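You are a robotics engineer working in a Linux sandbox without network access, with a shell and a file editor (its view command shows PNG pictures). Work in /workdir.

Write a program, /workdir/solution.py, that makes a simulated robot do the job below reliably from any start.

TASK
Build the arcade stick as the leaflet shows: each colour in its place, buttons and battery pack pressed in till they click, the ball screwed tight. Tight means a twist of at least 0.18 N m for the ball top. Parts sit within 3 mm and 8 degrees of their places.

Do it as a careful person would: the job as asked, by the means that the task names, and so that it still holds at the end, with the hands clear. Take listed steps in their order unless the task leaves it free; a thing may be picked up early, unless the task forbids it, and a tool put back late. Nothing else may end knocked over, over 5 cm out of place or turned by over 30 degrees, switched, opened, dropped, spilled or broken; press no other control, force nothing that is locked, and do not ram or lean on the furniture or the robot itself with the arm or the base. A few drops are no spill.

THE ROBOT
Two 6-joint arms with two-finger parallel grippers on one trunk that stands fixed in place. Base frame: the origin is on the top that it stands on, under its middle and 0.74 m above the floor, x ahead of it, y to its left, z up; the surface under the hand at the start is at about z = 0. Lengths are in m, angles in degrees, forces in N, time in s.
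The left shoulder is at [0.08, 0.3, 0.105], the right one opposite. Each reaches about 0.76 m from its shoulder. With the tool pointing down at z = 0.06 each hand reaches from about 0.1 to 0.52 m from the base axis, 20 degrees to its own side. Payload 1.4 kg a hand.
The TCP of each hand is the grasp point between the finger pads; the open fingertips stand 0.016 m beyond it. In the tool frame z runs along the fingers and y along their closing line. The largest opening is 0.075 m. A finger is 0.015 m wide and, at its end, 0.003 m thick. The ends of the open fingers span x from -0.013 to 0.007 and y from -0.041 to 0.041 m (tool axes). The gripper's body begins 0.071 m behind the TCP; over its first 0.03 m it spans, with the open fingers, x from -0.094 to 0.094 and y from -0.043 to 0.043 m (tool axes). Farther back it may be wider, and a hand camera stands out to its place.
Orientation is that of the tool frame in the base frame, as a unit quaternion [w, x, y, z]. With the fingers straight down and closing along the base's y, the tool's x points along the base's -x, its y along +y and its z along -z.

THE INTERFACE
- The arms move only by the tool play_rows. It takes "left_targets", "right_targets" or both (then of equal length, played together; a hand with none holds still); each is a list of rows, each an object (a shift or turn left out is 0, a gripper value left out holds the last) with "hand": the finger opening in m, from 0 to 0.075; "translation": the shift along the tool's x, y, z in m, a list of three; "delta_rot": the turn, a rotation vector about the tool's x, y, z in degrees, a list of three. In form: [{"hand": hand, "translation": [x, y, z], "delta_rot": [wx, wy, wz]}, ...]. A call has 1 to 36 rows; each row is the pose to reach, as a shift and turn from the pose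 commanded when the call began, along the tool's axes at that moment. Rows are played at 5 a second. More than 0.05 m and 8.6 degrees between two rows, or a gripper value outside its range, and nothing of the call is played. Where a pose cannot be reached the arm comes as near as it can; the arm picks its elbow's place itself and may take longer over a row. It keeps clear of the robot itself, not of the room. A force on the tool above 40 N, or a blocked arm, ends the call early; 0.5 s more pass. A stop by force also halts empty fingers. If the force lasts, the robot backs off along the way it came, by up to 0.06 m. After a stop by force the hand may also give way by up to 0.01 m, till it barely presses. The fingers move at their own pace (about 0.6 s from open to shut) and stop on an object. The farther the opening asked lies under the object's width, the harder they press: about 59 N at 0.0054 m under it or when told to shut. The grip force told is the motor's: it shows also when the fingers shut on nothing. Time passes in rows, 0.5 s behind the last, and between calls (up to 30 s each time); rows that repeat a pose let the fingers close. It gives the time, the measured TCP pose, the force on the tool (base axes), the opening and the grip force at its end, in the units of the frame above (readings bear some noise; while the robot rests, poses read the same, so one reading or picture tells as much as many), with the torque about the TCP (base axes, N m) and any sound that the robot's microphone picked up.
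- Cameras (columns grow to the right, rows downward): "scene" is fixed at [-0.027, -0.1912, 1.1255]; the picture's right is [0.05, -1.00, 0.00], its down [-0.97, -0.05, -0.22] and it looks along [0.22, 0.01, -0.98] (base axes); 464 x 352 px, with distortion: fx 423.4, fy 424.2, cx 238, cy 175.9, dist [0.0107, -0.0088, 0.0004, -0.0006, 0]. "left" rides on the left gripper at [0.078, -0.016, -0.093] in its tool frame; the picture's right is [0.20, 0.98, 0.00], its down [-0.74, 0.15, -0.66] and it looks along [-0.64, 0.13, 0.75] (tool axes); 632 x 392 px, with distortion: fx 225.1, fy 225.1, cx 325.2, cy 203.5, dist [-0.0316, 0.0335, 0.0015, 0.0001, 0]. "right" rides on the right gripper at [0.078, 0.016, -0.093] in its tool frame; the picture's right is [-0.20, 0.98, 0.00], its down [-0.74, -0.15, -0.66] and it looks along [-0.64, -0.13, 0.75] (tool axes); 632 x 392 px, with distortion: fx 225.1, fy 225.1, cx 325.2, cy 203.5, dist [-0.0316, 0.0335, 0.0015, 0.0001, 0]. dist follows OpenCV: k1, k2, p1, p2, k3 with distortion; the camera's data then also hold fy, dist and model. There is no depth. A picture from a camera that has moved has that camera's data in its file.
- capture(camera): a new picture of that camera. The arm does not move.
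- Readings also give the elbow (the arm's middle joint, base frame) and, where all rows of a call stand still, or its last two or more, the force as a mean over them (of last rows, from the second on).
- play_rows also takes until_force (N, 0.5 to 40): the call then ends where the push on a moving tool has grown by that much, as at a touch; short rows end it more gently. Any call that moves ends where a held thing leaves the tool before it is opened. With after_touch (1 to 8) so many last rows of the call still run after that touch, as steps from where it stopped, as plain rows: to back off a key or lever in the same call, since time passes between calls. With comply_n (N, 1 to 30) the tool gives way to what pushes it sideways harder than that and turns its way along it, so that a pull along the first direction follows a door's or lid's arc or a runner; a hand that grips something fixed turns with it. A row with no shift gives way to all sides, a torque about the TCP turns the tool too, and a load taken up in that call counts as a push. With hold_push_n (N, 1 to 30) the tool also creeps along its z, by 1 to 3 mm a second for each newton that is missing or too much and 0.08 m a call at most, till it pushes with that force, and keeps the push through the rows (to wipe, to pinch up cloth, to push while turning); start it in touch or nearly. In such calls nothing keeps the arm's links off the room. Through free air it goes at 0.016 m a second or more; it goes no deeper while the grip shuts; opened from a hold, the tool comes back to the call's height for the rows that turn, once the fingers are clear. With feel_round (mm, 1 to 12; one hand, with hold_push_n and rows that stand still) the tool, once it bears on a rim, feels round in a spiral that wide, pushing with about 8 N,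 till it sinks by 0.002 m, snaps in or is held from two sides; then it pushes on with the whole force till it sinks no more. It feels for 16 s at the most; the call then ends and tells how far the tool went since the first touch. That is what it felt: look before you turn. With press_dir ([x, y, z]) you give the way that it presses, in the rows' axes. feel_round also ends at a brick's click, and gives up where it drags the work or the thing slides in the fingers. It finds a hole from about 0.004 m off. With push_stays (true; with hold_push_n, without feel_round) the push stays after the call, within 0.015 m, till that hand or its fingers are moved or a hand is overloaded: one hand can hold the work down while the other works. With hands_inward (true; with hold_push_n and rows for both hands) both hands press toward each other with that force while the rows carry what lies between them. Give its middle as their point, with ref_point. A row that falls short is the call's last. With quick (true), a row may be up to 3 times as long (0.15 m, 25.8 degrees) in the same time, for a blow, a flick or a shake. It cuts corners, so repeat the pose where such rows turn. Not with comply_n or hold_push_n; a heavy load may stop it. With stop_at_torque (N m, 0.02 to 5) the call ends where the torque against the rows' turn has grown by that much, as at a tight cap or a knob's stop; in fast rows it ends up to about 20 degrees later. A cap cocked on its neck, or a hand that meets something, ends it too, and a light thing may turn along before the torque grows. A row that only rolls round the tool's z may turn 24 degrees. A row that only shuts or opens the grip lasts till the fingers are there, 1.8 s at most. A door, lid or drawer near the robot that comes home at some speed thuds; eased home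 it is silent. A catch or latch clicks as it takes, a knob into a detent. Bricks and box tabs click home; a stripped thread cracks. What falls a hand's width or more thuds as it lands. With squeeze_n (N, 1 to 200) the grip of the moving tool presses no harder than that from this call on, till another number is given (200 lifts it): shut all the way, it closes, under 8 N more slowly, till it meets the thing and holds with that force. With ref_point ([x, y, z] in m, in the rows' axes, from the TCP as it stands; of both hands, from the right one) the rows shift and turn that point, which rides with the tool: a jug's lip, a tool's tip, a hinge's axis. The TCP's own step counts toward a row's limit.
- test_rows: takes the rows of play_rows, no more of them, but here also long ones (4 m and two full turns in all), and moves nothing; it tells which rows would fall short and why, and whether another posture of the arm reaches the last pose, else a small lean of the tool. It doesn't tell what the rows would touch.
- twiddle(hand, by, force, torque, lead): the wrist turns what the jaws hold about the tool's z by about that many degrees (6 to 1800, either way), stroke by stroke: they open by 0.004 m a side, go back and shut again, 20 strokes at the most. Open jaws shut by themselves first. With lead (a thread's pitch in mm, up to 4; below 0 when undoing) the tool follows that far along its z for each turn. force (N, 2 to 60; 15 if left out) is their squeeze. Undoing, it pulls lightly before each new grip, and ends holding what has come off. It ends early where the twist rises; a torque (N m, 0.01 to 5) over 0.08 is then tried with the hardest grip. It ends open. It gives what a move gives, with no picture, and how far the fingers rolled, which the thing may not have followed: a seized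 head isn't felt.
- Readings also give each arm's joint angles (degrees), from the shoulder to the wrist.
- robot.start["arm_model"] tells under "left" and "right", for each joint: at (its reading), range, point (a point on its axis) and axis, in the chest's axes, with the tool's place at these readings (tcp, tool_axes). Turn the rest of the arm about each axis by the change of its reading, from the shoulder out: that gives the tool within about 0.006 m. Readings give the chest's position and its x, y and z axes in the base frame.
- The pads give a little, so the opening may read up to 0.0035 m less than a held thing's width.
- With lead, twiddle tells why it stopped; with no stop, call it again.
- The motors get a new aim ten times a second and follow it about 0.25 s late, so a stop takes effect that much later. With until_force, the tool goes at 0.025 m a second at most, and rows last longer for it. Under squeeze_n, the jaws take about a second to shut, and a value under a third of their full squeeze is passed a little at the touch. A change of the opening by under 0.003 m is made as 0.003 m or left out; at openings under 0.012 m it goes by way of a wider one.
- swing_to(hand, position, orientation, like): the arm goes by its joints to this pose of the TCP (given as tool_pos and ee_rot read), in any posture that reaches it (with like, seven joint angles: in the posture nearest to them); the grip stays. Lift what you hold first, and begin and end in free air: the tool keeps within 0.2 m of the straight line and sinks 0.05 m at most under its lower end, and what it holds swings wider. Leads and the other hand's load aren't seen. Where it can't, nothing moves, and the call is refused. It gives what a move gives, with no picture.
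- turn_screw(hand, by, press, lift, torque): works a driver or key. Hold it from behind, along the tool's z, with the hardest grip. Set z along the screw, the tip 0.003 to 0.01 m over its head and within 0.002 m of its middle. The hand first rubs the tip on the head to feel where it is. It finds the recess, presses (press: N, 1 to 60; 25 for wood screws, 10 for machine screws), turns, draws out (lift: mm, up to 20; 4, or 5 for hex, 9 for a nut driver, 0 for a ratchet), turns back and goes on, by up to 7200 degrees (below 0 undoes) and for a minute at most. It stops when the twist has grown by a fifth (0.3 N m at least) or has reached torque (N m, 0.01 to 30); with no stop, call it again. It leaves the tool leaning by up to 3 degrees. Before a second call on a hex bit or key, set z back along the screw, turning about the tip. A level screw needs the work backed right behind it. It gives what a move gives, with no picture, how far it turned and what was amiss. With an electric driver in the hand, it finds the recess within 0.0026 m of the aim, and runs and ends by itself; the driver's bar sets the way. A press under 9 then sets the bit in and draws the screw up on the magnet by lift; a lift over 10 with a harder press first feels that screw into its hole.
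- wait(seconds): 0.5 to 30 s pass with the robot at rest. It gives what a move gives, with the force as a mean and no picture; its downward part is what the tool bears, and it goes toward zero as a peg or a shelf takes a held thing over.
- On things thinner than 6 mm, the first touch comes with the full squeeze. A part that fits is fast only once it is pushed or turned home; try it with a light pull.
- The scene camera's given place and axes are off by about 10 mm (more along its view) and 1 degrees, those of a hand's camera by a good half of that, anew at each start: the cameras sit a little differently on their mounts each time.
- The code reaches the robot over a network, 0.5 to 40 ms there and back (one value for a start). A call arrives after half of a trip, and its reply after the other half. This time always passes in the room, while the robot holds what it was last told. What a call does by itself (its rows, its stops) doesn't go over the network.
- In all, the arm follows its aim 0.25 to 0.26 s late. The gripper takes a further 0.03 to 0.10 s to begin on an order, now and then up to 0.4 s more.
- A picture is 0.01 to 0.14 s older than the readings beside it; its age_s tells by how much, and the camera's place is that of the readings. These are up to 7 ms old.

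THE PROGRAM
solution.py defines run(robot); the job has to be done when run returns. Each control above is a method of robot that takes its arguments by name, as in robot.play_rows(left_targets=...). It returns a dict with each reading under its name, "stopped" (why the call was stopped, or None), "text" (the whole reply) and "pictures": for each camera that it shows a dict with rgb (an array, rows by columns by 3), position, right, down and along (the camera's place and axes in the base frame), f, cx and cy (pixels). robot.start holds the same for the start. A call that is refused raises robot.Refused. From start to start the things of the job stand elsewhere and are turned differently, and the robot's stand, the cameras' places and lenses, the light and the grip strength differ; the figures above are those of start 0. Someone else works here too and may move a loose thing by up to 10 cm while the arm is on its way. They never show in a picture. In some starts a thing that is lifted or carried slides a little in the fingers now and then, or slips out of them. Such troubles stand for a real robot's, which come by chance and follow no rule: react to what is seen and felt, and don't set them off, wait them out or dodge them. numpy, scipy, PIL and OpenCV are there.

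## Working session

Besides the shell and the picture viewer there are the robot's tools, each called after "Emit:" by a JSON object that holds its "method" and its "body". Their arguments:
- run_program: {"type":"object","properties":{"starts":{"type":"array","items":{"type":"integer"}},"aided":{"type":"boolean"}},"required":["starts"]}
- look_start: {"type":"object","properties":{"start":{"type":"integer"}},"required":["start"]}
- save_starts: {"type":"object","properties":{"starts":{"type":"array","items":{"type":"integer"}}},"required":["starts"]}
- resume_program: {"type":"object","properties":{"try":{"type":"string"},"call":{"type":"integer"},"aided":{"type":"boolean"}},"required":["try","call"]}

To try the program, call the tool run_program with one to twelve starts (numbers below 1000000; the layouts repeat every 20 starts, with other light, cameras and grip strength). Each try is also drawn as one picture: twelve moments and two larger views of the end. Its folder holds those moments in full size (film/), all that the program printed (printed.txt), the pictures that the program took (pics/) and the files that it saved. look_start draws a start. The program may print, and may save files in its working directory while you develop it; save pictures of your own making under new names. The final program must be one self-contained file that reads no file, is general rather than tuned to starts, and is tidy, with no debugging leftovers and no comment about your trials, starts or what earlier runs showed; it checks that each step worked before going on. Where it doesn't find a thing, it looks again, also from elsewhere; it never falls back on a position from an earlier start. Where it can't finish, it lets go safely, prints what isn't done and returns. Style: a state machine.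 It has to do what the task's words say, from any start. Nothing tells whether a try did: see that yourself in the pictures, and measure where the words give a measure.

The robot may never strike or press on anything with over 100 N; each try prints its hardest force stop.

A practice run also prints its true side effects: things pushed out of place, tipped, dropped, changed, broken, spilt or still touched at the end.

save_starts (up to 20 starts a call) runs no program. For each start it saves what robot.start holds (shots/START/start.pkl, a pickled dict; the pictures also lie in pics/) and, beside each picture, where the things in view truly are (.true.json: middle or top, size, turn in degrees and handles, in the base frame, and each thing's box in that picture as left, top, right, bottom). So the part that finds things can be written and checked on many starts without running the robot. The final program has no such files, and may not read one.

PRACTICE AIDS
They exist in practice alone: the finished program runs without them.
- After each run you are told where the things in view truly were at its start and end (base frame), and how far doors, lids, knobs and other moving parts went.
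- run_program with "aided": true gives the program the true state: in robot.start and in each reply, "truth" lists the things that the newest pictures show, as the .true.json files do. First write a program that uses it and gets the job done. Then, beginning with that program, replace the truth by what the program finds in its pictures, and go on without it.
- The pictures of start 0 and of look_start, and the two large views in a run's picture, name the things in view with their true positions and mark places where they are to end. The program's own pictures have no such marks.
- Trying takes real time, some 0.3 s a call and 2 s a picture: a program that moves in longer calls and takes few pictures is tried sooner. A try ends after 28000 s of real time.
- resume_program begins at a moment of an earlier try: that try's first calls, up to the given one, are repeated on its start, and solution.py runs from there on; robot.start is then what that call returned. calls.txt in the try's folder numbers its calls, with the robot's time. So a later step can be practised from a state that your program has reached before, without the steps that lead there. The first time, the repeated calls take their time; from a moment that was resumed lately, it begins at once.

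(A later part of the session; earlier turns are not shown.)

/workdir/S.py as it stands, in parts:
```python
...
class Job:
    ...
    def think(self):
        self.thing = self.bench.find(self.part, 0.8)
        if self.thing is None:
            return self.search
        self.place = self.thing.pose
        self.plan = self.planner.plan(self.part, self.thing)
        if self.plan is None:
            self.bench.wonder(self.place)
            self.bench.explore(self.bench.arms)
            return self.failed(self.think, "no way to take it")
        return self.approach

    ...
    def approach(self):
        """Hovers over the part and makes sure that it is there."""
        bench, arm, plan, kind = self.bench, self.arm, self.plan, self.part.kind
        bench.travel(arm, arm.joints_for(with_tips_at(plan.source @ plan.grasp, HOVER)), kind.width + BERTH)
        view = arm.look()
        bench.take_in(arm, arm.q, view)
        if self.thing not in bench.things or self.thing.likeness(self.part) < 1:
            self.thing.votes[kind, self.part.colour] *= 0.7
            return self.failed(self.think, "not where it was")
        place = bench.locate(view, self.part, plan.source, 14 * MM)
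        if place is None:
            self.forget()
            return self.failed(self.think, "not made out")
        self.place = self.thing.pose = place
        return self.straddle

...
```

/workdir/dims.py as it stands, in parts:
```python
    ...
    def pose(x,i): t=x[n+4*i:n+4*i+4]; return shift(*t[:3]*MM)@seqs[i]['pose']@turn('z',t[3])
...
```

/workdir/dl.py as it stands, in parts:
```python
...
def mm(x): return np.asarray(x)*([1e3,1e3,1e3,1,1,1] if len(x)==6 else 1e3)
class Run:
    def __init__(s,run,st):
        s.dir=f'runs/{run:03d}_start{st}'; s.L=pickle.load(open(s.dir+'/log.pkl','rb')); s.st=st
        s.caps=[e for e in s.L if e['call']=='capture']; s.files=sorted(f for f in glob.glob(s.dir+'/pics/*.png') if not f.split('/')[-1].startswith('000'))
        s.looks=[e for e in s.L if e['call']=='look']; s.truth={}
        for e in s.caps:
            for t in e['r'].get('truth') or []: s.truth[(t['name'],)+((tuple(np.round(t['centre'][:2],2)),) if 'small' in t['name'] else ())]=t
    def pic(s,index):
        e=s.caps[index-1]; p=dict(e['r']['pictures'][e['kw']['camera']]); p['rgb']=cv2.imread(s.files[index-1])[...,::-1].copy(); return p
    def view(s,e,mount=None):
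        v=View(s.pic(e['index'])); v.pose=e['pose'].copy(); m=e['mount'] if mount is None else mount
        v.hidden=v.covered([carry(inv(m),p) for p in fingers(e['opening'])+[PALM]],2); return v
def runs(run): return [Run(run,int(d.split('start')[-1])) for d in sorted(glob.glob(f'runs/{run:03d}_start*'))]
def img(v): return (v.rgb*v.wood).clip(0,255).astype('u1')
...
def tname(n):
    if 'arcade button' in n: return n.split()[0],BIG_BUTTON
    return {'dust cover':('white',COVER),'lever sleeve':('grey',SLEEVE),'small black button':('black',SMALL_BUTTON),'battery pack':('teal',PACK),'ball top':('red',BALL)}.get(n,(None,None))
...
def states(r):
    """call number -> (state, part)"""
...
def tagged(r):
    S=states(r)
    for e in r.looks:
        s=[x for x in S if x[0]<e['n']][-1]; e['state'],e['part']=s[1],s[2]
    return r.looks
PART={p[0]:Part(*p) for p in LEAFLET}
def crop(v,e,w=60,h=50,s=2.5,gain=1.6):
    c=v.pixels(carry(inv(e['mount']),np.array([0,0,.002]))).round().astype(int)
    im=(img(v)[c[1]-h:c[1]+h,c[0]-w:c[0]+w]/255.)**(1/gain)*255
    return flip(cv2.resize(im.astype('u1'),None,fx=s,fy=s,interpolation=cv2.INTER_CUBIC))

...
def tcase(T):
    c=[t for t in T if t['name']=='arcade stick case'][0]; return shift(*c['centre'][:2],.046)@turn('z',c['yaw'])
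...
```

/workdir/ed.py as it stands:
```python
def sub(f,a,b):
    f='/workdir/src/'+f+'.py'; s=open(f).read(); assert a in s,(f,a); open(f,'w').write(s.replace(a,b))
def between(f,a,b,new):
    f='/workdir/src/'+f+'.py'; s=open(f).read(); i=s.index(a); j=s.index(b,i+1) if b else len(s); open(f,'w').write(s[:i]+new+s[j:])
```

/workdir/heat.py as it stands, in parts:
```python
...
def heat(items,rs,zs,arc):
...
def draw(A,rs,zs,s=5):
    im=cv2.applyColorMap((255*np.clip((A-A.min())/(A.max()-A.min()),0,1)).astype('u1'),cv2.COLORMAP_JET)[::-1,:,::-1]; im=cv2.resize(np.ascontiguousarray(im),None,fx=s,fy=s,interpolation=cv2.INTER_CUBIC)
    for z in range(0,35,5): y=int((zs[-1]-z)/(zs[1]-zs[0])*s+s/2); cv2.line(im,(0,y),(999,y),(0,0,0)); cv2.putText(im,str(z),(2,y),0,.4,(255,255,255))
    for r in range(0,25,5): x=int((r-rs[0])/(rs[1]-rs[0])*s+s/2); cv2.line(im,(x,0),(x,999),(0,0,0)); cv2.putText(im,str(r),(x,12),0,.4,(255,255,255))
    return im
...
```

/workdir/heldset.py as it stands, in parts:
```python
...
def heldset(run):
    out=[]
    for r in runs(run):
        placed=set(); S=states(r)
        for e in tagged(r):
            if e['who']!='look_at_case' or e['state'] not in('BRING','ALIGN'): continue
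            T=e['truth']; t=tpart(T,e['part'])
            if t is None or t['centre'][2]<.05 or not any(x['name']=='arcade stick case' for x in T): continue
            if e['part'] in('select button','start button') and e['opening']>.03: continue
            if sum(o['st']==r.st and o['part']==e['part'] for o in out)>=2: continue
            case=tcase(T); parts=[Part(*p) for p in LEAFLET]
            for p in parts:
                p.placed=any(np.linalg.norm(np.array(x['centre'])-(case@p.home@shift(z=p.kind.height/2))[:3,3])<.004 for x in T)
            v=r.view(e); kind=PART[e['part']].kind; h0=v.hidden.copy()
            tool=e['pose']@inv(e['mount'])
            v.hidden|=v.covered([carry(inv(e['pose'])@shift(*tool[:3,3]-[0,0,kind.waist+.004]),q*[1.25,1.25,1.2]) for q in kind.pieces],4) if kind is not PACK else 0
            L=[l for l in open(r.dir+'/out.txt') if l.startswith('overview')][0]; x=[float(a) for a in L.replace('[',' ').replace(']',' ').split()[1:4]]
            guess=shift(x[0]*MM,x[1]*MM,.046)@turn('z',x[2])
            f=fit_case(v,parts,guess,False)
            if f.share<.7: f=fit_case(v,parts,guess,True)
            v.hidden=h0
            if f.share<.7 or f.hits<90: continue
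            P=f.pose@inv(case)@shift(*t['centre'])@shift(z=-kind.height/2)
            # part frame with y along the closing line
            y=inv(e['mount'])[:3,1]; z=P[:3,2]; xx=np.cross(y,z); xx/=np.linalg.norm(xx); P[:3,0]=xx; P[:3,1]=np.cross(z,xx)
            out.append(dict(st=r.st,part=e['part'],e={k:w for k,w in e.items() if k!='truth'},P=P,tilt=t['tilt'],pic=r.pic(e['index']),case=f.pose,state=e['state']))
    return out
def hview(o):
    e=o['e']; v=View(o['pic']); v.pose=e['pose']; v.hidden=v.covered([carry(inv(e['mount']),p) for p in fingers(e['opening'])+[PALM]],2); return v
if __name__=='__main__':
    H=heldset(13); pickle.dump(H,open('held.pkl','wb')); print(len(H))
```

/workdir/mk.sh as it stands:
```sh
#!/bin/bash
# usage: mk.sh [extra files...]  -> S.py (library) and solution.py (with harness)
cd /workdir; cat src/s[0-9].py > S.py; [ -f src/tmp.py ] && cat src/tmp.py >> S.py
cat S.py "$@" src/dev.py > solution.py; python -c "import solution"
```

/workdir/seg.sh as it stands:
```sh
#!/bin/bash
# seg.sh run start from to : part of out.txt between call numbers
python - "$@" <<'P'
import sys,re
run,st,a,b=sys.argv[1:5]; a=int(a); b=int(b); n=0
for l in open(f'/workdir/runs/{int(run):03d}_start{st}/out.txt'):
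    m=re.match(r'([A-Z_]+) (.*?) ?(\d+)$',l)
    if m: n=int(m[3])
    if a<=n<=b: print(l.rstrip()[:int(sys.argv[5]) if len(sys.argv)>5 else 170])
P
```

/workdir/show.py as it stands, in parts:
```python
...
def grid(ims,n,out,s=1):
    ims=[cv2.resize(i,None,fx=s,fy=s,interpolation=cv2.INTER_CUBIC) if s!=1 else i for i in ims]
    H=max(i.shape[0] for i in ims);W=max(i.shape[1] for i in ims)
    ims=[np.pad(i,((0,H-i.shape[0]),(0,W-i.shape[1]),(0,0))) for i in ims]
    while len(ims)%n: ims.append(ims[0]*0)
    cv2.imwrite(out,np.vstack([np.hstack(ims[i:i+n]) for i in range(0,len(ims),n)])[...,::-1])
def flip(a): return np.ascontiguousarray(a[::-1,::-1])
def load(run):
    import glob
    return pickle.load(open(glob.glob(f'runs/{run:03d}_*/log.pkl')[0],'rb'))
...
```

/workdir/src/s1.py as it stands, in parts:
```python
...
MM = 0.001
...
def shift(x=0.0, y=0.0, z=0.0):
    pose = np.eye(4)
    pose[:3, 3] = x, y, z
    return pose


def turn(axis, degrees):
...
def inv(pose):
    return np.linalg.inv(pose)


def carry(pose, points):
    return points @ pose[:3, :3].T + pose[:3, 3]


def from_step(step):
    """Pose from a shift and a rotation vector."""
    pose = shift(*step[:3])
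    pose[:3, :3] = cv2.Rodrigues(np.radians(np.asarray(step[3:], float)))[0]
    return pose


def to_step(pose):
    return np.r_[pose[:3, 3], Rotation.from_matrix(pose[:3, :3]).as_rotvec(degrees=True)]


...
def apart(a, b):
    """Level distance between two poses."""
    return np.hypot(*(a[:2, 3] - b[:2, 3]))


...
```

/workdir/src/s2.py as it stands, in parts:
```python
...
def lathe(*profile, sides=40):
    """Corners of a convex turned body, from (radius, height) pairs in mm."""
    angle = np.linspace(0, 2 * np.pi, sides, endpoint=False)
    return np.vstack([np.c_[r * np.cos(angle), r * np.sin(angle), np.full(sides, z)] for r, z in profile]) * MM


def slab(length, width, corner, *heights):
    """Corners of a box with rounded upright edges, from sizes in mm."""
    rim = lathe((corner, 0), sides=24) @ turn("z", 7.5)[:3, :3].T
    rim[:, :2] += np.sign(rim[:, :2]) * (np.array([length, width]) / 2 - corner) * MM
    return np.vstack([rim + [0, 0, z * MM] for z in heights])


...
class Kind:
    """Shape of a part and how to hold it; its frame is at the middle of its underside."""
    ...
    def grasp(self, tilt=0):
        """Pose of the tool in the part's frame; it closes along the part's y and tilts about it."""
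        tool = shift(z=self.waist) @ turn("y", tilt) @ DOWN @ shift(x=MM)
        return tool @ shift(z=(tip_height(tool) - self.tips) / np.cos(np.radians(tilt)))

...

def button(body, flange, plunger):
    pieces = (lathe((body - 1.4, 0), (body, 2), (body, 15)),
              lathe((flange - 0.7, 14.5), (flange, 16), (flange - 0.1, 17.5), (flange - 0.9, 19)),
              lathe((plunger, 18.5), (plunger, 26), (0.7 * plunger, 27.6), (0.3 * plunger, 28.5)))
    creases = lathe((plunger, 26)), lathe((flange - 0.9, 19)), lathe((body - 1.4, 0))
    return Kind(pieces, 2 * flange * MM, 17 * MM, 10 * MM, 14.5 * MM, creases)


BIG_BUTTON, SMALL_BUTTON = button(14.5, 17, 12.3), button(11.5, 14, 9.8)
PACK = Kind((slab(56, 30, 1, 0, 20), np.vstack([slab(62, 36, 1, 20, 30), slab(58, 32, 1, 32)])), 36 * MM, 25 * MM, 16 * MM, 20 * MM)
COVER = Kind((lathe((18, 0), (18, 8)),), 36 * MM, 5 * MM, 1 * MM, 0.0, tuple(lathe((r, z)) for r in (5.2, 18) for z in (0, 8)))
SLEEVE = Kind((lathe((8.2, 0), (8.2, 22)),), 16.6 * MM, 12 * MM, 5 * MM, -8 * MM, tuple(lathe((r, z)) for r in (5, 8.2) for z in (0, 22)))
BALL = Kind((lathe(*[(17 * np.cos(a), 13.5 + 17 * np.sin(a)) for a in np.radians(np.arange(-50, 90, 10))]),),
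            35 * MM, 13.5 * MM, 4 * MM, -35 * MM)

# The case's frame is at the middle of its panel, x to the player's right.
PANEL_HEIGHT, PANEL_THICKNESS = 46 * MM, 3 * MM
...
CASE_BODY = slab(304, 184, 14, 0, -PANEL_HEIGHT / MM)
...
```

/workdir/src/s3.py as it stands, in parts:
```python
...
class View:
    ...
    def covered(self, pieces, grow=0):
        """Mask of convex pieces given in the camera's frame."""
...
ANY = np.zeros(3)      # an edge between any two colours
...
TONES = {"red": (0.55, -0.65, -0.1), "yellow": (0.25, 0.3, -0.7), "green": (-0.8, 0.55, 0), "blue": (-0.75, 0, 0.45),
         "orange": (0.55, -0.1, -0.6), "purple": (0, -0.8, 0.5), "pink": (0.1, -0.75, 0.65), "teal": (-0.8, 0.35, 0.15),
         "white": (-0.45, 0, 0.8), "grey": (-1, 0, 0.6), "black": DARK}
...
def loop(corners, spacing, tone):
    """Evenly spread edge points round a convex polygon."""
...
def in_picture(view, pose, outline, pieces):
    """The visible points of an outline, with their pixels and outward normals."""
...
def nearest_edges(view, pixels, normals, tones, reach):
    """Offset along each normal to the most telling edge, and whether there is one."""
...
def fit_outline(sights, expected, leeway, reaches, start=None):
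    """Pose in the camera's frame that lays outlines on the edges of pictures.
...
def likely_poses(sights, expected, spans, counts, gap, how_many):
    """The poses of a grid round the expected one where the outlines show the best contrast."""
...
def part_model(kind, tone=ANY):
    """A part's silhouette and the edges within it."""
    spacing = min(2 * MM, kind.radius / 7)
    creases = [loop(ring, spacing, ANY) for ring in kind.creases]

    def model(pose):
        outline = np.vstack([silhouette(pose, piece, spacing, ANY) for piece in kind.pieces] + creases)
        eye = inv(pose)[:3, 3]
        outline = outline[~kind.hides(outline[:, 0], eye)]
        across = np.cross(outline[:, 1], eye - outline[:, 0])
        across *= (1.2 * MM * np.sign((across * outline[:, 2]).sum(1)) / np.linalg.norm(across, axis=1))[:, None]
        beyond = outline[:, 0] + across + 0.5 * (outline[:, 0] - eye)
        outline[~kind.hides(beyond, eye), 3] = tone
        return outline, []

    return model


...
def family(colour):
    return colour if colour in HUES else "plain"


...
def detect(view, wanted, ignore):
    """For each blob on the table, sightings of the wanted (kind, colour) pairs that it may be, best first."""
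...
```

```bash
cd /workdir; cat > t.py <<'E'
from heldset import *
import collections,time
H=pickle.load(open('held.pkl','rb'))
take={}
for st in set(o['st'] for o in H):
    part=''
    for l in open(f'runs/013_start{st}/out.txt'):
        m=re.match(r'THINK (.*) \d+',l)
        if m: part=m[1]
        if l.startswith('  plan'): tilt=int(l.split()[3])
        if l.startswith('   take'): take[st,part]=(tilt,[float(a) for a in l.replace('[',' ').replace(']',' ').split()[1:7]])
D=collections.defaultdict(list); B=collections.defaultdict(list)
for o in H:
    if (o['st'],o['part']) not in take: continue
    p=PART[o['part']]; k=p.kind; v=hview(o); P=o['P']; m=part_model(k); tilt,miss=take[o['st'],o['part']]
    exp=inv(o['e']['mount'])@inv(k.grasp(tilt))@from_step(np.array(miss)*[MM,0,MM,0,1,0]); d0=mm(to_step(inv(P)@exp))
    row=[d0[0],d0[2]]
    for lee in ([.004,.001,1e-4,.01,.01,.01],[.004,.001,.004,.01,.01,.01],[.004,.001,.0002,.01,5,.01]):
        S=likely_poses([(v,m)],exp,[.008,0,0,0,0,0],[17,1,1,1,1,1],1.5,2)
        f=max([fit_outline([(v,m)],exp,lee,(3,2,2),s) for s in S],key=lambda f:f.hits); d=mm(to_step(inv(P)@f.pose)); row+=[d[0],d[2]]
    row+=[d[4]]
    key='big' if k is BIG_BUTTON else o['part'] if k is not SMALL_BUTTON else 'small'
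    if o['tilt']<=3: D[key].append(row)
    if k is BIG_BUTTON: B[o['st']].append(row[1])
    if abs(d0[2])>3.5 or o['tilt']>3: print(o['st'],o['part'],'tilt',tilt,'true tilt',o['tilt'],np.array(row),round(f.share,2))
print('believed x z | fixed z | free z | free tilt')
for k,a in D.items(): a=np.array(a); print(k,len(a),'med',np.median(a,0),'\n      sd',np.std(a,0))
print({k:(np.mean(a).round(1),np.std(a).round(1)) for k,a in B.items()})
E
python t.py | sed 's/np.float64//g'
```

```text
20 sleeve tilt 0 true tilt 0 [ 2.99  3.9  -2.12  3.84 -0.14  1.3  -1.44  3.84 -2.82] 0.74
21 battery pack tilt 0 true tilt 1 [ 3.66  4.09 -3.64  4.13  2.28 -0.91  1.69  4.08 -3.92] 0.58
25 white button tilt 0 true tilt 2 [-1.25  5.03 -3.29  4.99 -0.73  1.38 -2.19  4.9  -2.49] 0.67
25 white button tilt 0 true tilt 1 [-1.72  5.6  -3.83  5.58 -0.83  1.2  -5.66  5.59  3.74] 0.64
34 orange button tilt 0 true tilt 4 [-1.71 -1.39  0.83 -1.43  1.58 -2.52  0.27 -1.49  2.32] 0.91
35 orange button tilt 0 true tilt 2 [-0.94  5.74 -4.64  5.75 -1.68  2.26 -5.67  5.73  3.38] 0.57
believed x z | fixed z | free z | free tilt
big 141 med [-1.22  0.78 -0.21  0.79  0.46 -0.1  -0.04  0.76 -0.19] 
      sd [1.62 1.29 1.1  1.28 1.37 1.16 1.2  1.27 1.21]
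battery pack 13 med [ 1.45  1.05  1.09  1.11  0.97 -0.24  1.64  1.13 -2.53] 
      sd [1.36 1.45 3.57 1.45 2.84 0.89 3.88 1.45 2.14]
small 32 med [-0.13  0.32  0.71  0.3   2.45 -2.85  0.43  0.25  0.61] 
      sd [1.6  1.34 1.71 1.34 1.05 1.46 1.23 1.34 2.19]
dust cover 18 med [-1.24  1.32 -0.45  1.29  0.85 -0.01 -0.74  1.27  2.07] 
      sd [0.84 0.7  0.69 0.69 0.86 0.81 0.71 0.7  1.52]
sleeve 18 med [ 0.49  1.56 -0.75  1.55  0.59 -0.14 -0.4   1.54 -2.74] 
      sd [1.25 1.08 2.22 1.07 1.12 1.79 1.9  1.08 1.32]
ball top 16 med [ 0.51  0.09  0.25  0.08 -0.51  1.25  0.17  0.08  0.39] 
      sd [1.   1.3  2.   1.3  0.53 0.92 1.83 1.29 1.01]
{20: ((-0.6), (0.8)), 21: ((1.5), (0.9)), 24: ((1.1), (1.2)), 25: ((0.8), (2.1)), 27: ((0.6), (0.9)), 28: ((0.6), (0.9)), 32: ((1.6), (0.7)), 34: ((0.5), (0.8)), 35: ((1.5), (1.2))}
```

```bash
cd /workdir; grep -v "stops so far: 1, the hardest at 40 N$" runs/013_start22/out.txt | sed -n '/THINK sleeve/,/THINK ball/p' | grep -E "plan|table|take|insert|FAIL|align" | head -12 | cut -c1-120; for s in 28 32; do echo == $s;  grep -v "stops so far: 1, the hardest at 40 N$" runs/013_start$s/out.txt | sed -n '/THINK battery/,/THINK select/p' | grep -E "plan|table|take|insert|FAIL|align|press|heard" | cut -c1-120; done; echo; grep -E "^cal|overview" runs/013_start22/out.txt | head; grep -h table runs/013_start22/out.txt | tr '\n' ' '
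```

```text
  plan left tilt 0 costs 0.0 0.9 yaws -30 -155
   table -2.6 push 8.2
   take [ 2.2   0.2  -1.56 -0.05  0.19 -0.12] opening 16.1
   align [-0.02  0.17  0.61 -0.05 -0.08  0.03] 1060
   insert gap 0.4 push -0.5 [ -0.67  -1.14 -28.39   0.29   0.     0.17]
   insert gap 20.3 push 16.0 [  0.88  -2.34 -20.33  -2.13   0.25   0.01]
   insert gap 20.4 push 13.4 [  0.79  -1.81 -20.41  -2.11   0.63  -0.22]
   insert gap 20.6 push 14.6 [  0.92  -1.72 -20.66  -1.86   1.06  -0.43]
!! FAILED it does not go in
   align [-0.91 -0.46 -1.83 -0.13  0.1   0.08] 1075
   insert gap -0.3 push 0.6 [  0.17  -0.69 -27.68   0.18  -0.2    0.07]
   insert gap 21.6 push 14.9 [ -0.92  -1.21 -21.52  -2.5    0.62  -0.06]
== 28
  plan right tilt -10 costs 0.9 4.8 yaws -84 -93
   table 1.7 push 8.8
   take [-1.71  0.75 -0.34 -0.11 -0.23  0.08] opening 35.7
   align [ 0.42  0.63  0.38 -0.   -0.46 -0.55] 367
   insert gap 3.1 push 11.4 [-4.71  0.3  -6.12 -0.5  -0.85  0.22]
   press gap 4.0 push 17.1 [-3.81  1.13 -3.42 -0.64 -0.71  0.15]
   press gap -0.2 push 18.3 [-2.83  1.05  0.6  -0.73 -0.63  0.08]
   press gap -3.0 push 25.8 [-2.59 -0.83  3.48 -0.56 -0.63  0.15]
   press gap -9.5 push 22.5 [-0.47  0.58  9.67 -0.79 -0.39  0.33]
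!! FAILED no click
== 32
  plan right tilt -10 costs 0.8 2.3 yaws -82 -87
   table 2.5 push 7.7
   take [ 0.93  0.07 -0.65  0.09 -0.17 -0.16] opening 35.7
   align [-0.15 -0.12 -0.12  0.14 -0.12  0.13] 462
   insert gap 6.0 push 15.4 [-5.03  0.18 -8.73 -0.69 -1.26 -0.48]
   insert gap 5.7 push 14.3 [-5.06  0.28 -8.34 -1.01 -1.27 -0.45]
   insert gap 4.7 push 13.7 [-4.58  0.38 -7.36 -0.73 -0.58 -0.94]
!! FAILED it does not go in
   align [ 0.27 -0.43 -0.12  0.13 -0.12 -0.11] 470
   insert gap 5.0 push 14.5 [-1.63 -0.19 -8.14 -0.17  0.04  0.17]
   insert gap 4.6 push 12.5 [-1.54 -0.19 -7.72 -0.65  0.19  0.38]
   insert gap 4.0 push 13.0 [-0.87  0.42 -7.15 -0.02  0.88  0.27]
!! FAILED it does not go in
   align [ 0.41 -0.12  0.08 -0.14  0.21 -0.12] 482
   insert gap 3.8 push 12.7 [-1.61  0.12 -6.95  0.05  0.06  0.1 ]
   insert gap 3.2 push 10.6 [-1.33  0.15 -6.39 -0.77  0.03  0.09]
   press gap 7.9 push 19.4 [-1.5   0.06 -7.71 -0.71  0.02  0.14]
   press gap 4.0 push 20.3 [-0.81  0.   -3.87 -0.71  0.02  0.14]
   press gap 0.6 push 24.1 [-0.   -0.45 -0.56 -0.71  0.02  0.14]
   press gap -3.0 push 25.5 [ 0.34 -1.83  2.98 -0.79  0.1   0.15]
   press gap -5.4 push 31.3 [ 0.76 -1.71  5.38 -0.96  0.1   0.17]
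!! FAILED no click

overview [ 269.64 -139.08] -94.4 352 0.93
overview [ 269.61 -139.17] -94.4 361 0.95
overview [ 269.62 -139.18] -94.4 361 0.95
cal left 4 [ 9.05  4.41 -3.54] [ 1.25 -0.05  0.4   4.02  1.8   0.52]
overview [ 269.61 -139.19] -94.4 362 0.96
cal right 4 [-18.54  10.1    1.6 ] [-0.8   0.2  -0.16 -0.52  0.69 -0.57]
overview [ 269.7  -139.33] -94.4 330 0.84
overview [ 269.7  -139.34] -94.4 330 0.84
   table 0.6 push 11.8    table 9.3 push 10.3    table 9.4 push 9.3    table 9.1 push 12.2    table 9.2 push 13.1    table 9.3 push 13.0    table 9.7 push 11.3    table 1.6 push 12.0    table 7.0 push 12.5    table 3.2 push 23.1    table 6.4 push 10.5    table 5.7 push 13.2    table 0.5 push 5.9    table 1.4 push 7.9    table -1.1 push 10.6    table -2.0 push 6.9    table -2.6 push 8.2    table -2.6 push 7.2 
```

```bash
cd /workdir; ./seg.sh 13 22 88 112 120 | grep -v "^   case"; cat > pics.py <<'E'
from dl import *
import sys
# pics.py run st:n st:n ...   (first look at or after call n)
run=int(sys.argv[1]); ims=[]; R={}
for a in sys.argv[2:]:
    st,n=map(int,a.split(':')); r=R.setdefault(st,None) or Run(run,st); R[st]=r; tagged(r)
    e=[e for e in r.looks if e['n']>=n][0]; im=flip(((img(r.view(e))/255.)**(1/1.25)*255).astype('u1')); cv2.putText(im,f"{st}:{e['n']} {e['h']} {e['state']} {e['part']}",(5,15),0,.5,(0,255,255)); ims.append(im)
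grid(ims,2,'v/a.png')
E
python pics.py 13 22:100 21:280 21:291 32:258 32:270 34:190
```

```text
PRESS  88
   press gap 1.5 push 10.0 [-0.47  0.97 -1.57 -0.03 -0.29  0.05]
   [96 play_rows] heard: snap
   press gap 0.4 push 13.4 [-0.39  1.03 -0.47 -0.03 -0.29  0.05]
CHOOSE  98
THINK yellow button 98
  plan right tilt -10 costs 0.3 2.1 yaws 60 86
APPROACH  100
   locate [0.37 0.47 0.08] [30, 37, 13] [ 6.3  12.35  0.  ]
STRADDLE  103
   locate [0.46 0.21 0.27] [36, 16, 21] [ 0.23 -0.52  0.  ]
   table 9.3 push 10.3
!! FAILED the fingers met something
RETREAT  106
THINK yellow button 107
  plan right tilt -10 costs 0.8 2.1 yaws 50 86
APPROACH  109
   locate [0.39 0.37 0.19] [31, 30, 15] [-2.45 -2.47  0.02]
STRADDLE  112
   locate [0.39 0.35 0.28] [31, 28, 21] [0.82 1.21 0.02]
   table 9.4 push 9.3
!! FAILED the fingers met something
```

View /workdir/v/a.png

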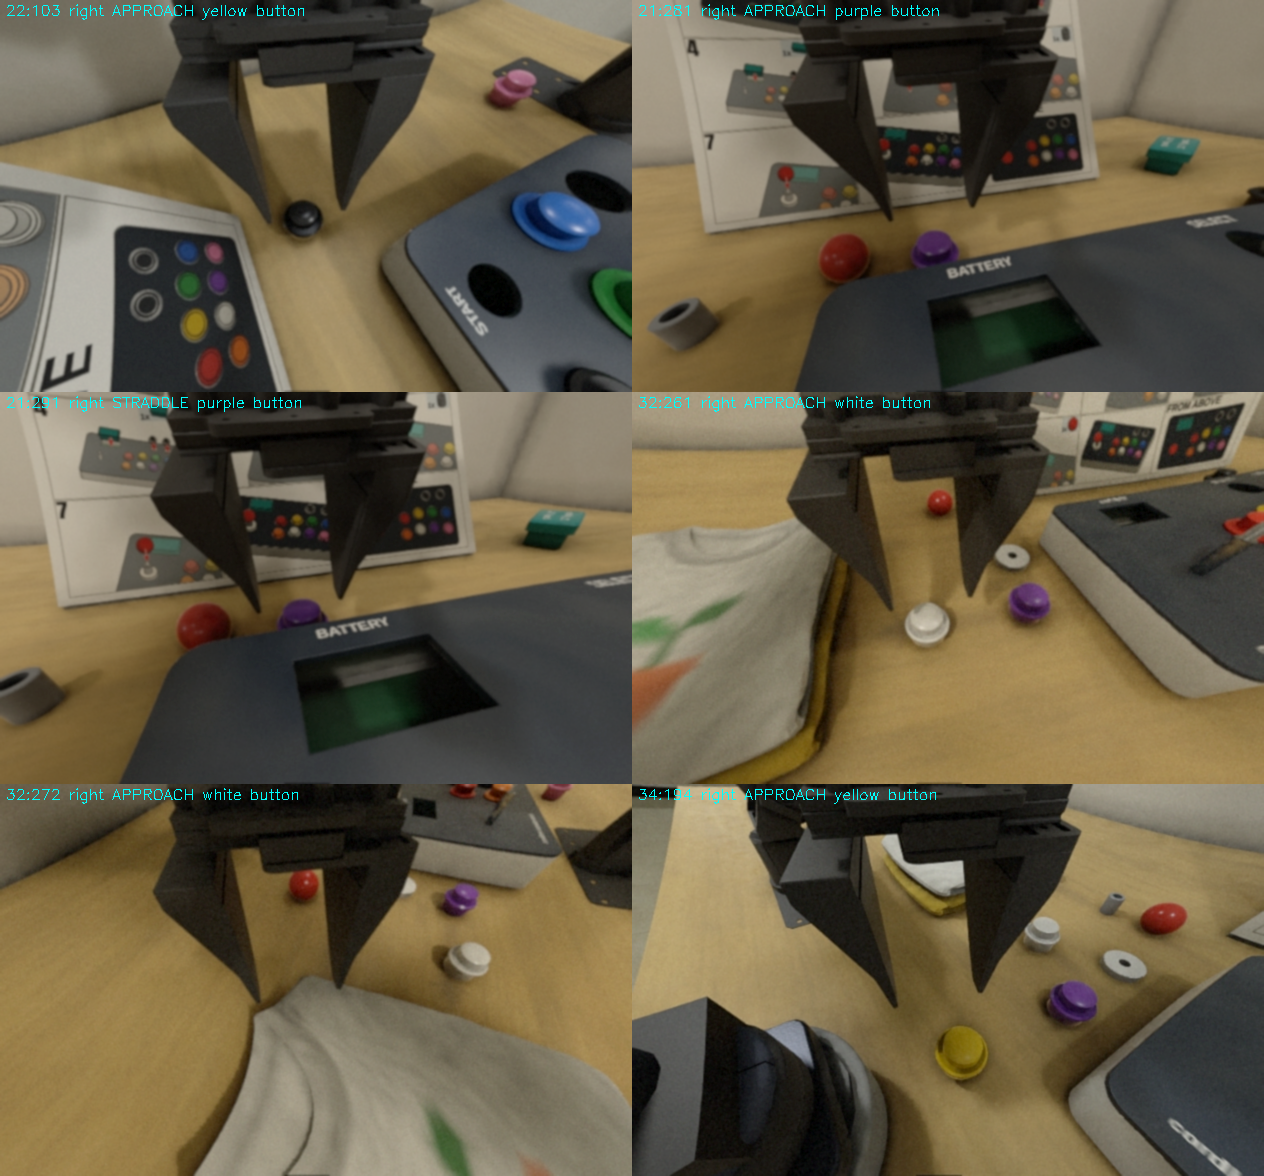

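```bash
cd /workdir; ls runs/013_start22/pics | tail -4; sed -i "s|s.files=sorted(f for f in glob.glob(s.dir+'/pics/\*.png') if not f.split('/')\[-1\].startswith('000'))|s.files=sorted((f for f in glob.glob(s.dir+'/pics/*.png') if not f.split('/')[-1].startswith('000')),key=lambda f:int(f.split('/')[-1].split('_')[0]))|" dl.py; python heldset.py; cat > t.py <<'E'
from heat import *
H=pickle.load(open('held.pkl','rb'))
def refined(kind,lim=60):
    I=[]
    for o in H:
        if PART[o['part']].kind is kind and o['tilt']<3:
            v=hview(o); P=o['P']@shift(.5*MM); I.append((v,P))
    return I[:lim]
ims=[]
for kind,rs in((SMALL_BUTTON,np.arange(5,17,.25)),(SLEEVE,np.arange(2,11,.25))):
    zs=np.arange(-3,32,.25); I=refined(kind)
    ims+=[draw(heat(I,rs,zs,arc),rs,zs,4) for arc in(np.linspace(-85,85,25),np.linspace(95,265,25))]
P=[crop(hview(o),o['e'],85,80,1.75) for o in H if o['part']=='battery pack' and o['state']=='ALIGN']
col=np.vstack([np.hstack(P[:2]),np.hstack(P[2:4])])
cv2.imwrite('v/a.png',np.hstack(ims+[col[:560]])[...,::-1])
E
python t.py
```

```text
995_right.json
995_right.png
997_right.json
997_right.png
263Traceback (most recent call last):
  File "/workdir/t.py", line 14, in <module>
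    col=np.vstack([np.hstack(P[:2]),np.hstack(P[2:4])])
                                    ~~~~~~~~~^^^^^^^^
    return _nx.concatenate(arrs, 1, dtype=dtype, casting=casting)
           ~~~~~~~~~~~~~~~^^^^^^^^^^^^^^^^^^^^^^^^^^^^^^^^^^^^^^^
ValueError: need at least one array to concatenate
```

View /workdir/v/a.png

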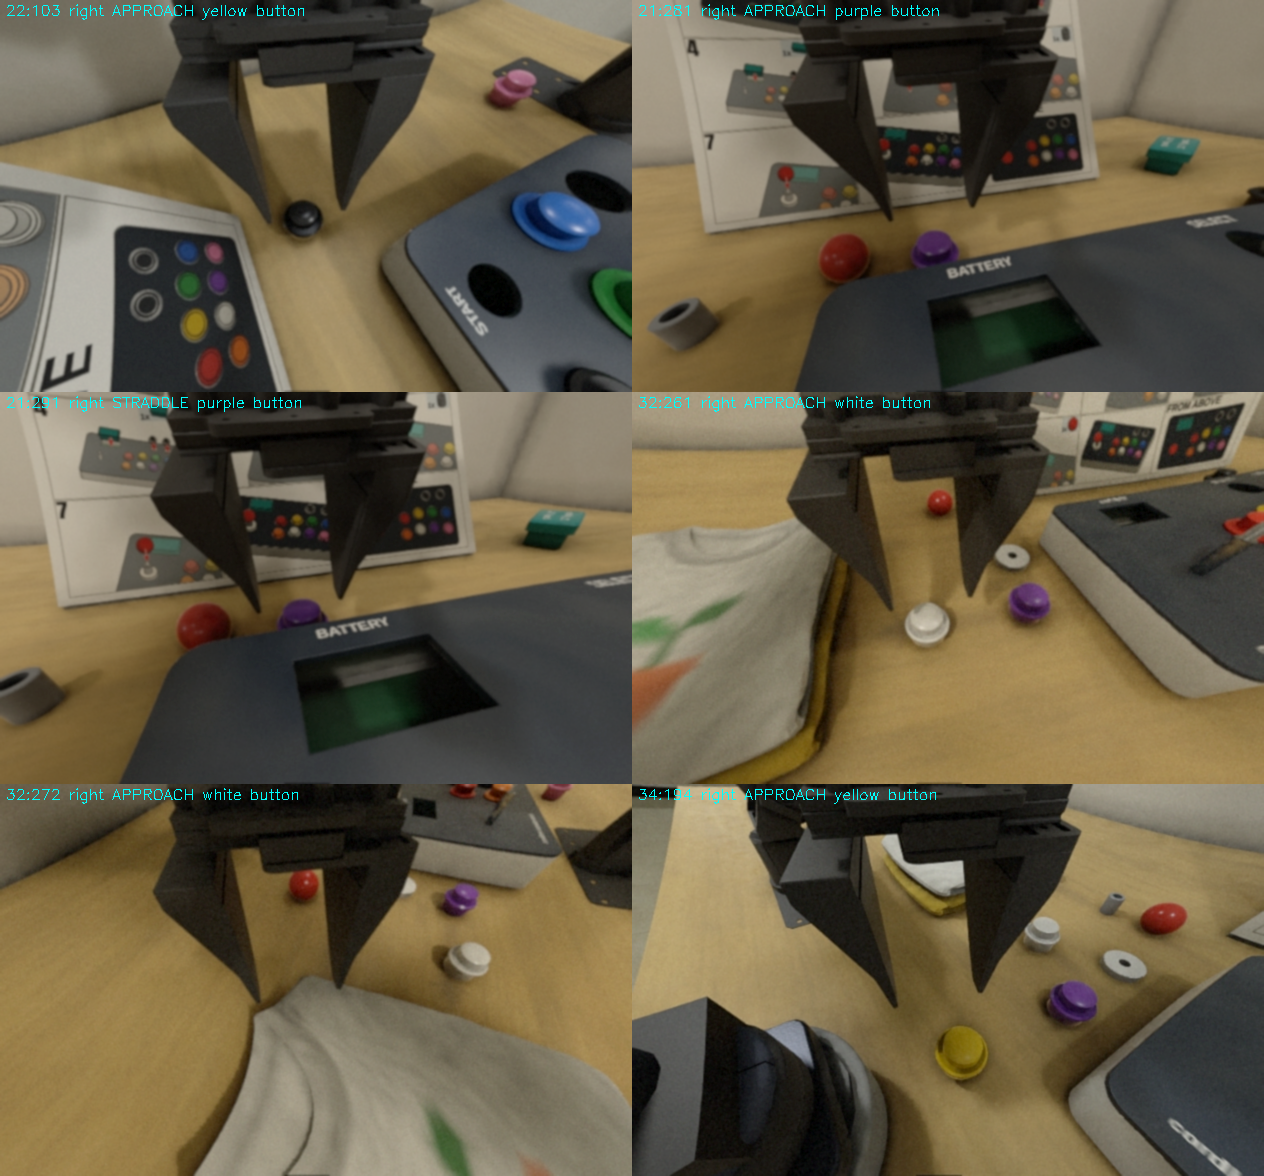

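```bash
cd /workdir; sed -i "s/ and o\['state'\]=='ALIGN'\]/][::3]/" t.py; python t.py && echo ok
```

```text
ok
```

View /workdir/v/a.png

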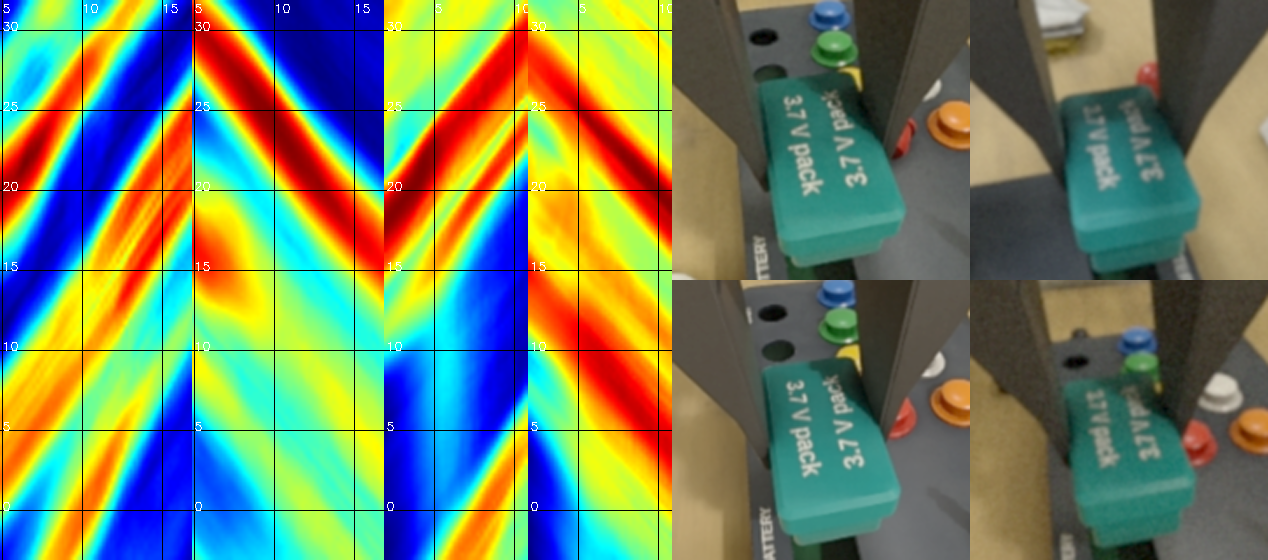

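```bash
cd /workdir; cat > tset.py <<'E'
from heldset import *
def frame_fix(r):
    L=[l for l in open(r.dir+'/out.txt') if l.startswith('overview')]; x=[float(a) for a in L[1].replace('[',' ').replace(']',' ').split()[1:4]]
    return tcase(r.L[0]['truth'])@inv(shift(x[0]*MM,x[1]*MM,.046)@turn('z',x[2]))
def tset(run):
    out=[]
    for r in runs(run):
        fix=frame_fix(r); n0=[s[0] for s in states(r) if s[1]=='SURVEY'][0]
        for e in tagged(r):
            if e['n']<n0 or e['who'] not in('visit','approach','straddle','take','lost'): continue
            if e['who']!='visit' and sum(o['st']==r.st and o['e']['part']==e['part'] and o['e']['who']==e['who'] for o in out)>=2: continue
            e=dict(e); e['pose']=fix@e['pose']; out.append(dict(st=r.st,run=run,e=e,pic=r.pic(e['index']),case=tcase(e['truth']) if any(t['name']=='arcade stick case' for t in e['truth']) else tcase(r.L[0]['truth'])))
    return out
def loose(o): return [(t['name'],*tname(t['name']),shift(*t['centre'][:2])@turn('z',t['yaw'])) for t in o['e']['truth'] if tname(t['name'])[0] and t['centre'][2]<.02 and t['tilt']<5]
def tview(o):
    v=hview(o); v.wood0=v.wood; p=o['e']['wood']
    if p is not None: v.rgb=v.rgb*v.wood/p; v.wood=p
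    return v
NAME={BIG_BUTTON:'btn',SMALL_BUTTON:'small',PACK:'pack',COVER:'cover',SLEEVE:'sleeve',BALL:'ball'}
if __name__=='__main__':
    T=tset(13); pickle.dump(T,open('table.pkl','wb')); print(len(T))
E
python tset.py; cat > tune.py <<'E'
from tset import *
import sys
T=pickle.load(open('table.pkl','rb')); H=pickle.load(open('held.pkl','rb')); rng=np.random.default_rng(0)
def items(kind,n=45):
    I=[]
    for o in rng.permutation(T):
        v=None
        for name,col,k,p in loose(o):
            if k is not kind: continue
            P=inv(o['e']['pose'])@p
            if np.linalg.norm(P[:3,3])>.2 or P[2,3]<.03: continue
            v=v or tview(o); m=v.covered([carry(P,q) for q in k.pieces],1)>0; cm=v.covered([carry(inv(v.pose)@o['case'],CASE_BODY)],2)>0
            if not m.any() or m[[0,-1]].any() or m[:,[0,-1]].any() or (cm|(v.hidden>0))[m].mean()>.1: continue
            mod=part_model(k,TONES[col]); S=likely_poses([(v,mod)],P,[.012,.012,0,0,0,0],[17,17,1,1,1,1],2,3)
            f=max([fit_outline([(v,mod)],P,[.01,.01,.003,.01,.01,3 if k is PACK else .01],(4,3,2),s) for s in S],key=lambda f:f.hits)
            if f.share>.45: I.append([v,f.pose,TONES[col]])
        if len(I)>=n: break
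    for o in [o for o in rng.permutation(H) if PART[o['part']].kind is kind and o['tilt']<3][:n//2]: I.append([hview(o),o['P']@shift(.5*MM),ANY])
    return I
def score(kind,I,update=False):
    s=[];dz=[]
    for it in I:
        v,P,tone=it; m=part_model(kind,tone); f=fit_outline([(v,m)],P,[.003,.003,.003,.01,.01,3 if len(kind.pieces)==2 else .01],(2.5,2))
        o,px,n=in_picture(v,f.pose,*m(f.pose)); off,ok=nearest_edges(v,px,n,o[:,3],2); s.append((ok*np.exp(-(off/.8)**2)).mean())
        if update: it[1]=f.pose
    return np.mean(s)
def btn(F):
    def make(b0,b,zb,f0,zf0,zf1,zf2,f2,zf3,p,zp):
        return Kind((lathe((b0,0),(b,zb),(b,15)),lathe((f0,zf0),(F,zf1),(F,zf2),(f2,zf3)),lathe((p,18),(p,zp),(.7*p,zp+.64*(28.5-zp)),(.3*p,28.5))),0,0,0,0,(lathe((p,zp)),lathe((f2,zf3)),lathe((b0,0))))
    return make
def pack(L,W,b,zb,z0,z1,a,c):
    return Kind((np.vstack([slab(L-2*b,W-2*b,c,0),slab(L,W,c,zb,z0)]),np.vstack([slab(62,36,c,z0,z1),slab(62-2*a,36-2*a,c,32)])),0,0,0,0,(slab(62-2*a,36-2*a,c,32),slab(62,36,c,z1)))
def tube(R,h): return lambda r,ro,z: Kind((lathe((R,0),(R,h)),),0,0,0,0,(lathe((r,h)),lathe((ro,z))))
J={'big':(BIG_BUTTON,btn(17),[13.1,14.5,2,16.3,14.5,16,17.5,16.1,19,12.3,26]),'small':(SMALL_BUTTON,btn(14),[10.1,11.5,2,13.3,14.5,16,17.5,13.1,19,9,26]),
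   'pack':(PACK,pack,[56,30,1,3,20,30,2,2]),'sleeve':(SLEEVE,tube(8.4,22),[4.8,8.3,22]),'cover':(COVER,tube(18,8),[5.2,18,8])}
for name in sys.argv[1:]:
    kind,make,x=J[name]; x=np.array(x,float); I=items(kind); best=score(make(*x),I,True); print(name,len(I),'start',best,flush=True)
    for step in (1,.5,.5,.25):
        for i in range(len(x)):
            for sg in (1,-1):
                moved=False
                while True:
                    y=x.copy(); y[i]+=sg*step; s=score(make(*y),I)
                    if s>best+.001: x,best,moved=y,s,True
                    else: break
                if moved: break
        best=score(make(*x),I,True); print(step,x,round(best,3),flush=True)
E
(OMP_NUM_THREADS=1 python tune.py big sleeve > tune1.txt 2>&1 & OMP_NUM_THREADS=1 python tune.py small pack cover > tune2.txt 2>&1; wait); cat tune1.txt tune2.txt
```

```text
469
big 68 start 0.7046094393365643
1 [13.1 14.5  2.  15.3 14.5 16.  16.5 16.1 19.  12.3 26. ] 0.707
0.5 [13.1 14.5  2.5 15.3 14.5 16.  17.  16.1 19.  12.3 26. ] 0.711
0.5 [12.6 14.5  2.5 15.3 14.5 16.  17.  16.1 19.  12.3 26. ] 0.716
0.25 [12.6  14.5   2.5  15.3  14.5  16.   17.   15.85 18.75 12.3  26.  ] 0.725
sleeve 65 start 0.7278721512488707
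1 [ 4.8  8.3 21. ] 0.77
0.5 [ 4.8  8.8 21.5] 0.789
0.5 [ 4.8  8.8 21.5] 0.789
0.25 [ 5.05  8.8  21.25] 0.808
small 67 start 0.5610742306843661
1 [ 9.1 10.5  1.  12.3 14.5 16.  16.5 13.1 19.   9.  26. ] 0.604
0.5 [ 9.1 10.5  1.  11.8 14.5 16.5 16.5 12.6 18.5  9.  26. ] 0.621
0.5 [ 9.1 10.   0.5 11.8 14.5 16.5 16.5 12.6 18.5  9.  26. ] 0.631
0.25 [ 9.1  10.    0.5  11.8  14.5  16.5  16.5  12.6  18.5   9.25 26.  ] 0.641
pack 45 start 0.6207464819127997
1 [54. 30.  1.  3. 20. 29.  2.  4.] 0.687
0.5 [54.5 30.5  1.   2.  19.5 29.5  1.5  4. ] 0.726
0.5 [54.5 30.5  1.   2.  19.5 29.5  1.5  4. ] 0.726
0.25 [54.5  30.5   1.    2.   19.5  29.25  1.75  4.  ] 0.733
cover 65 start 0.756754664915728
1 [ 5.2 18.   7. ] 0.796
0.5 [ 5.2 17.5  7. ] 0.804
0.5 [ 5.2 17.5  7. ] 0.803
0.25 [ 4.95 17.5   7.  ] 0.824
```

```bash
cd /workdir; cat > e.py <<'E'
from ed import *
between('s2','def button(','# The case','''def button(r):
    pieces = (lathe((r - 4.4, 0), (r - 2.6, 2.3), (r - 2.6, 15)),
              lathe((r - 1.7, 14.5), (r, 16), (r, 17), (r - 1.2, 18.8)),
              lathe((r - 4.7, 18), (r - 4.7, 26), (0.7 * (r - 4.7), 27.6), (0.3 * (r - 4.7), 28.5)))
    return Kind(pieces, 2 * r * MM, 17 * MM, 10 * MM, 14.5 * MM, (lathe((r - 4.7, 26)), lathe((r - 1.2, 18.8)), lathe((r - 4.4, 0))))


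def ring(r, height, waist, tips, sunk):
    creases = [lathe(corner) for corner in ((5, 0), (5, height), (r - 0.2, 0.7), (r - 0.2, height - 0.7))]
    return Kind((lathe((r - 0.8, 0), (r, 1), (r, height - 1), (r - 0.8, height)),), 2 * r * MM, waist * MM, tips * MM, sunk * MM, tuple(creases))


BIG_BUTTON, SMALL_BUTTON = button(17), button(14)
COVER, SLEEVE = ring(17.9, 8, 5, 1, 0), ring(8.6, 22, 12, 5, -8)
PACK = Kind((np.vstack([slab(52.5, 28.5, 4, 0), slab(54.5, 30.5, 4, 2, 20)]), np.vstack([slab(62, 36, 4, 19.5, 29.3), slab(58.5, 32.5, 4, 32)])),
            36 * MM, 25 * MM, 16 * MM, 20 * MM, (slab(58.5, 32.5, 4, 32), slab(62, 36, 4, 29.3), slab(52.5, 28.5, 4, 0)))
BALL = Kind((lathe(*[(17.2 * np.cos(a), 13.5 + 17.2 * np.sin(a)) for a in np.radians(np.arange(-50, 90, 10))]),),
            35 * MM, 13.5 * MM, 4 * MM, -35 * MM)

''')
sub('s3','for ring in kind.creases','for crease in kind.creases'); sub('s3','loop(ring,','loop(crease,')
E
python e.py; ./mk.sh; cat > ev.py <<'E'
from tset import *
import collections,sys,time
from multiprocessing import Pool
T=pickle.load(open(sys.argv[1] if len(sys.argv)>1 else 'table.pkl','rb'))
ALL={(p.kind,p.colour) for p in PART.values()}
def one(i):
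    o=T[i]; v=tview(o); cm=v.covered([carry(inv(v.pose)@o['case'],CASE_BODY)],2)>0; L=loose(o); t0=time.time(); F=detect(v,ALL,cm); out=[]; used=set()
    for name,col,k,p in L:
        P=inv(v.pose)@p; d=np.linalg.norm(P[:3,3]); m=v.covered([carry(P,q) for q in k.pieces],6)>0
        f=[j for j,r in enumerate(F) if apart(r[0].pose,p)<.03 and family(r[0].colour)==family(col)]; used|=set(f)
        if d>.36 or P[2,3]<.03 or not m.any() or m[[0,-1]].any() or m[:,[0,-1]].any() or (cm|(v.hidden>0))[m].mean()>.1: continue
        r=F[f[0]] if f else []; own=max([s.score for s in r if s.kind is k and s.colour==col],default=0); oth=max([s.score for s in r if not(s.kind is k and s.colour==col)],default=0)
        out.append((col+NAME[k],i,d,own,oth,apart(r[0].pose,p) if r else np.nan))
    return out,[(r[0].colour+NAME[r[0].kind],i,o['st'],o['e']['n'],round(r[0].score,2),mm(r[0].pose[:2,3]).round()) for j,r in enumerate(F) if j not in used],time.time()-t0
if __name__=='__main__':
    R=Pool(2).map(one,range(len(T))); D=collections.defaultdict(list)
    for a,_,_ in R:
        for x in a: D[x[0]].append(x[1:])
    for k,a in sorted(D.items()):
        a=np.array(a); near=a[a[:,1]<.21]; print('%-12s'%k,len(a),'found %.2f'%(a[:,2]>0).mean(),'wrong',(a[:,3]>a[:,2]).sum(),'own',np.percentile(a[a[:,2]>0,2],[5,50]),'margin',np.percentile((a[:,2]-a[:,3])[a[:,2]>0],[5,50]),'| near',len(near),'miss',near[near[:,2]<=near[:,3],0].astype(int)[:8],'err',np.nanpercentile(a[:,4],[50,95])*1e3)
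    fp=[x for _,b,_ in R for x in b]; print('false',len(fp),fp[:14]); print('time',np.mean([r[2] for r in R]))
E
time OMP_NUM_THREADS=1 python ev.py | sed 's/np.float64//g; s/array//g'
```

```text
blacksmall   186 found 0.91 wrong 0 own [0.62 0.73] margin [0.25 0.66] | near 90 miss [139 360 361] err [3.72 8.44]
bluebtn      48 found 0.96 wrong 0 own [0.73 0.8 ] margin [0.73 0.8 ] | near 38 miss [] err [3.14 6.87]
greenbtn     46 found 1.00 wrong 0 own [0.69 0.83] margin [0.69 0.83] | near 33 miss [] err [3.39 8.04]
greysleeve   111 found 0.97 wrong 0 own [0.88 0.97] margin [0.48 0.72] | near 54 miss [] err [3.79 9.27]
orangebtn    57 found 0.95 wrong 0 own [0.55 0.76] margin [0.55 0.76] | near 32 miss [108 151 198] err [4.14 8.19]
pinkbtn      86 found 0.98 wrong 0 own [0.64 0.83] margin [0.64 0.83] | near 63 miss [280 435] err [2.56 6.52]
purplebtn    91 found 0.95 wrong 0 own [0.61 0.82] margin [0.61 0.82] | near 49 miss [66 68 69 70] err [3.43 6.94]
redball      95 found 0.97 wrong 0 own [0.72 1.  ] margin [0.32 0.45] | near 48 miss [69 70] err [4.98 9.64]
redbtn       37 found 0.97 wrong 11 own [0.65 0.82] margin [-0.17  0.05] | near 30 miss [ 47  48 139 278 328 427] err [3.15 7.16]
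tealpack     56 found 0.93 wrong 0 own [0.62 0.79] margin [0.62 0.79] | near 30 miss [453] err [3.28 6.91]
whitebtn     53 found 0.96 wrong 2 own [0.64 0.85] margin [0.03 0.32] | near 33 miss [] err [3.65 9.64]
whitecover   99 found 0.71 wrong 0 own [0.63 0.78] margin [0.17 0.45] | near 49 miss [164 165 207 313 314 315 316 317] err [2.88 5.92]
yellowbtn    42 found 0.98 wrong 0 own [0.68 0.75] margin [0.68 0.75] | near 39 miss [] err [4.08 8.4 ]
false 14 [('greysleeve', 23, 20, 295, (0.7), ([502., 112.])), ('whitecover', 97, 22, 112, (0.63), ([266., 148.])), ('greysleeve', 133, 22, 1050, (0.62), ([590., 211.])), ('greysleeve', 136, 22, 1150, (0.55), ([580., 391.])), ('whitecover', 195, 25, 206, (0.49), ([406., -18.])), ('blacksmall', 341, 32, 231, (0.53), ([ 317., -626.])), ('bluebtn', 374, 34, 141, (0.87), ([ 69., -58.])), ('yellowbtn', 374, 34, 141, (0.73), ([103.,  22.])), ('bluebtn', 375, 34, 144, (0.82), ([ 72., -59.])), ('whitebtn', 383, 34, 201, (0.46), ([411., 179.])), ('whitecover', 415, 34, 572, (0.48), ([ 27., 245.])), ('whitecover', 416, 34, 574, (0.54), ([ 28., 243.])), ('greysleeve', 422, 34, 640, (0.6), ([597., 276.])), ('greysleeve', 444, 35, 257, (0.58), ([442., 144.]))]
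time 0.34148615153867806
real	1m24.556s
user	2m43.894s
sys	0m1.721s
```

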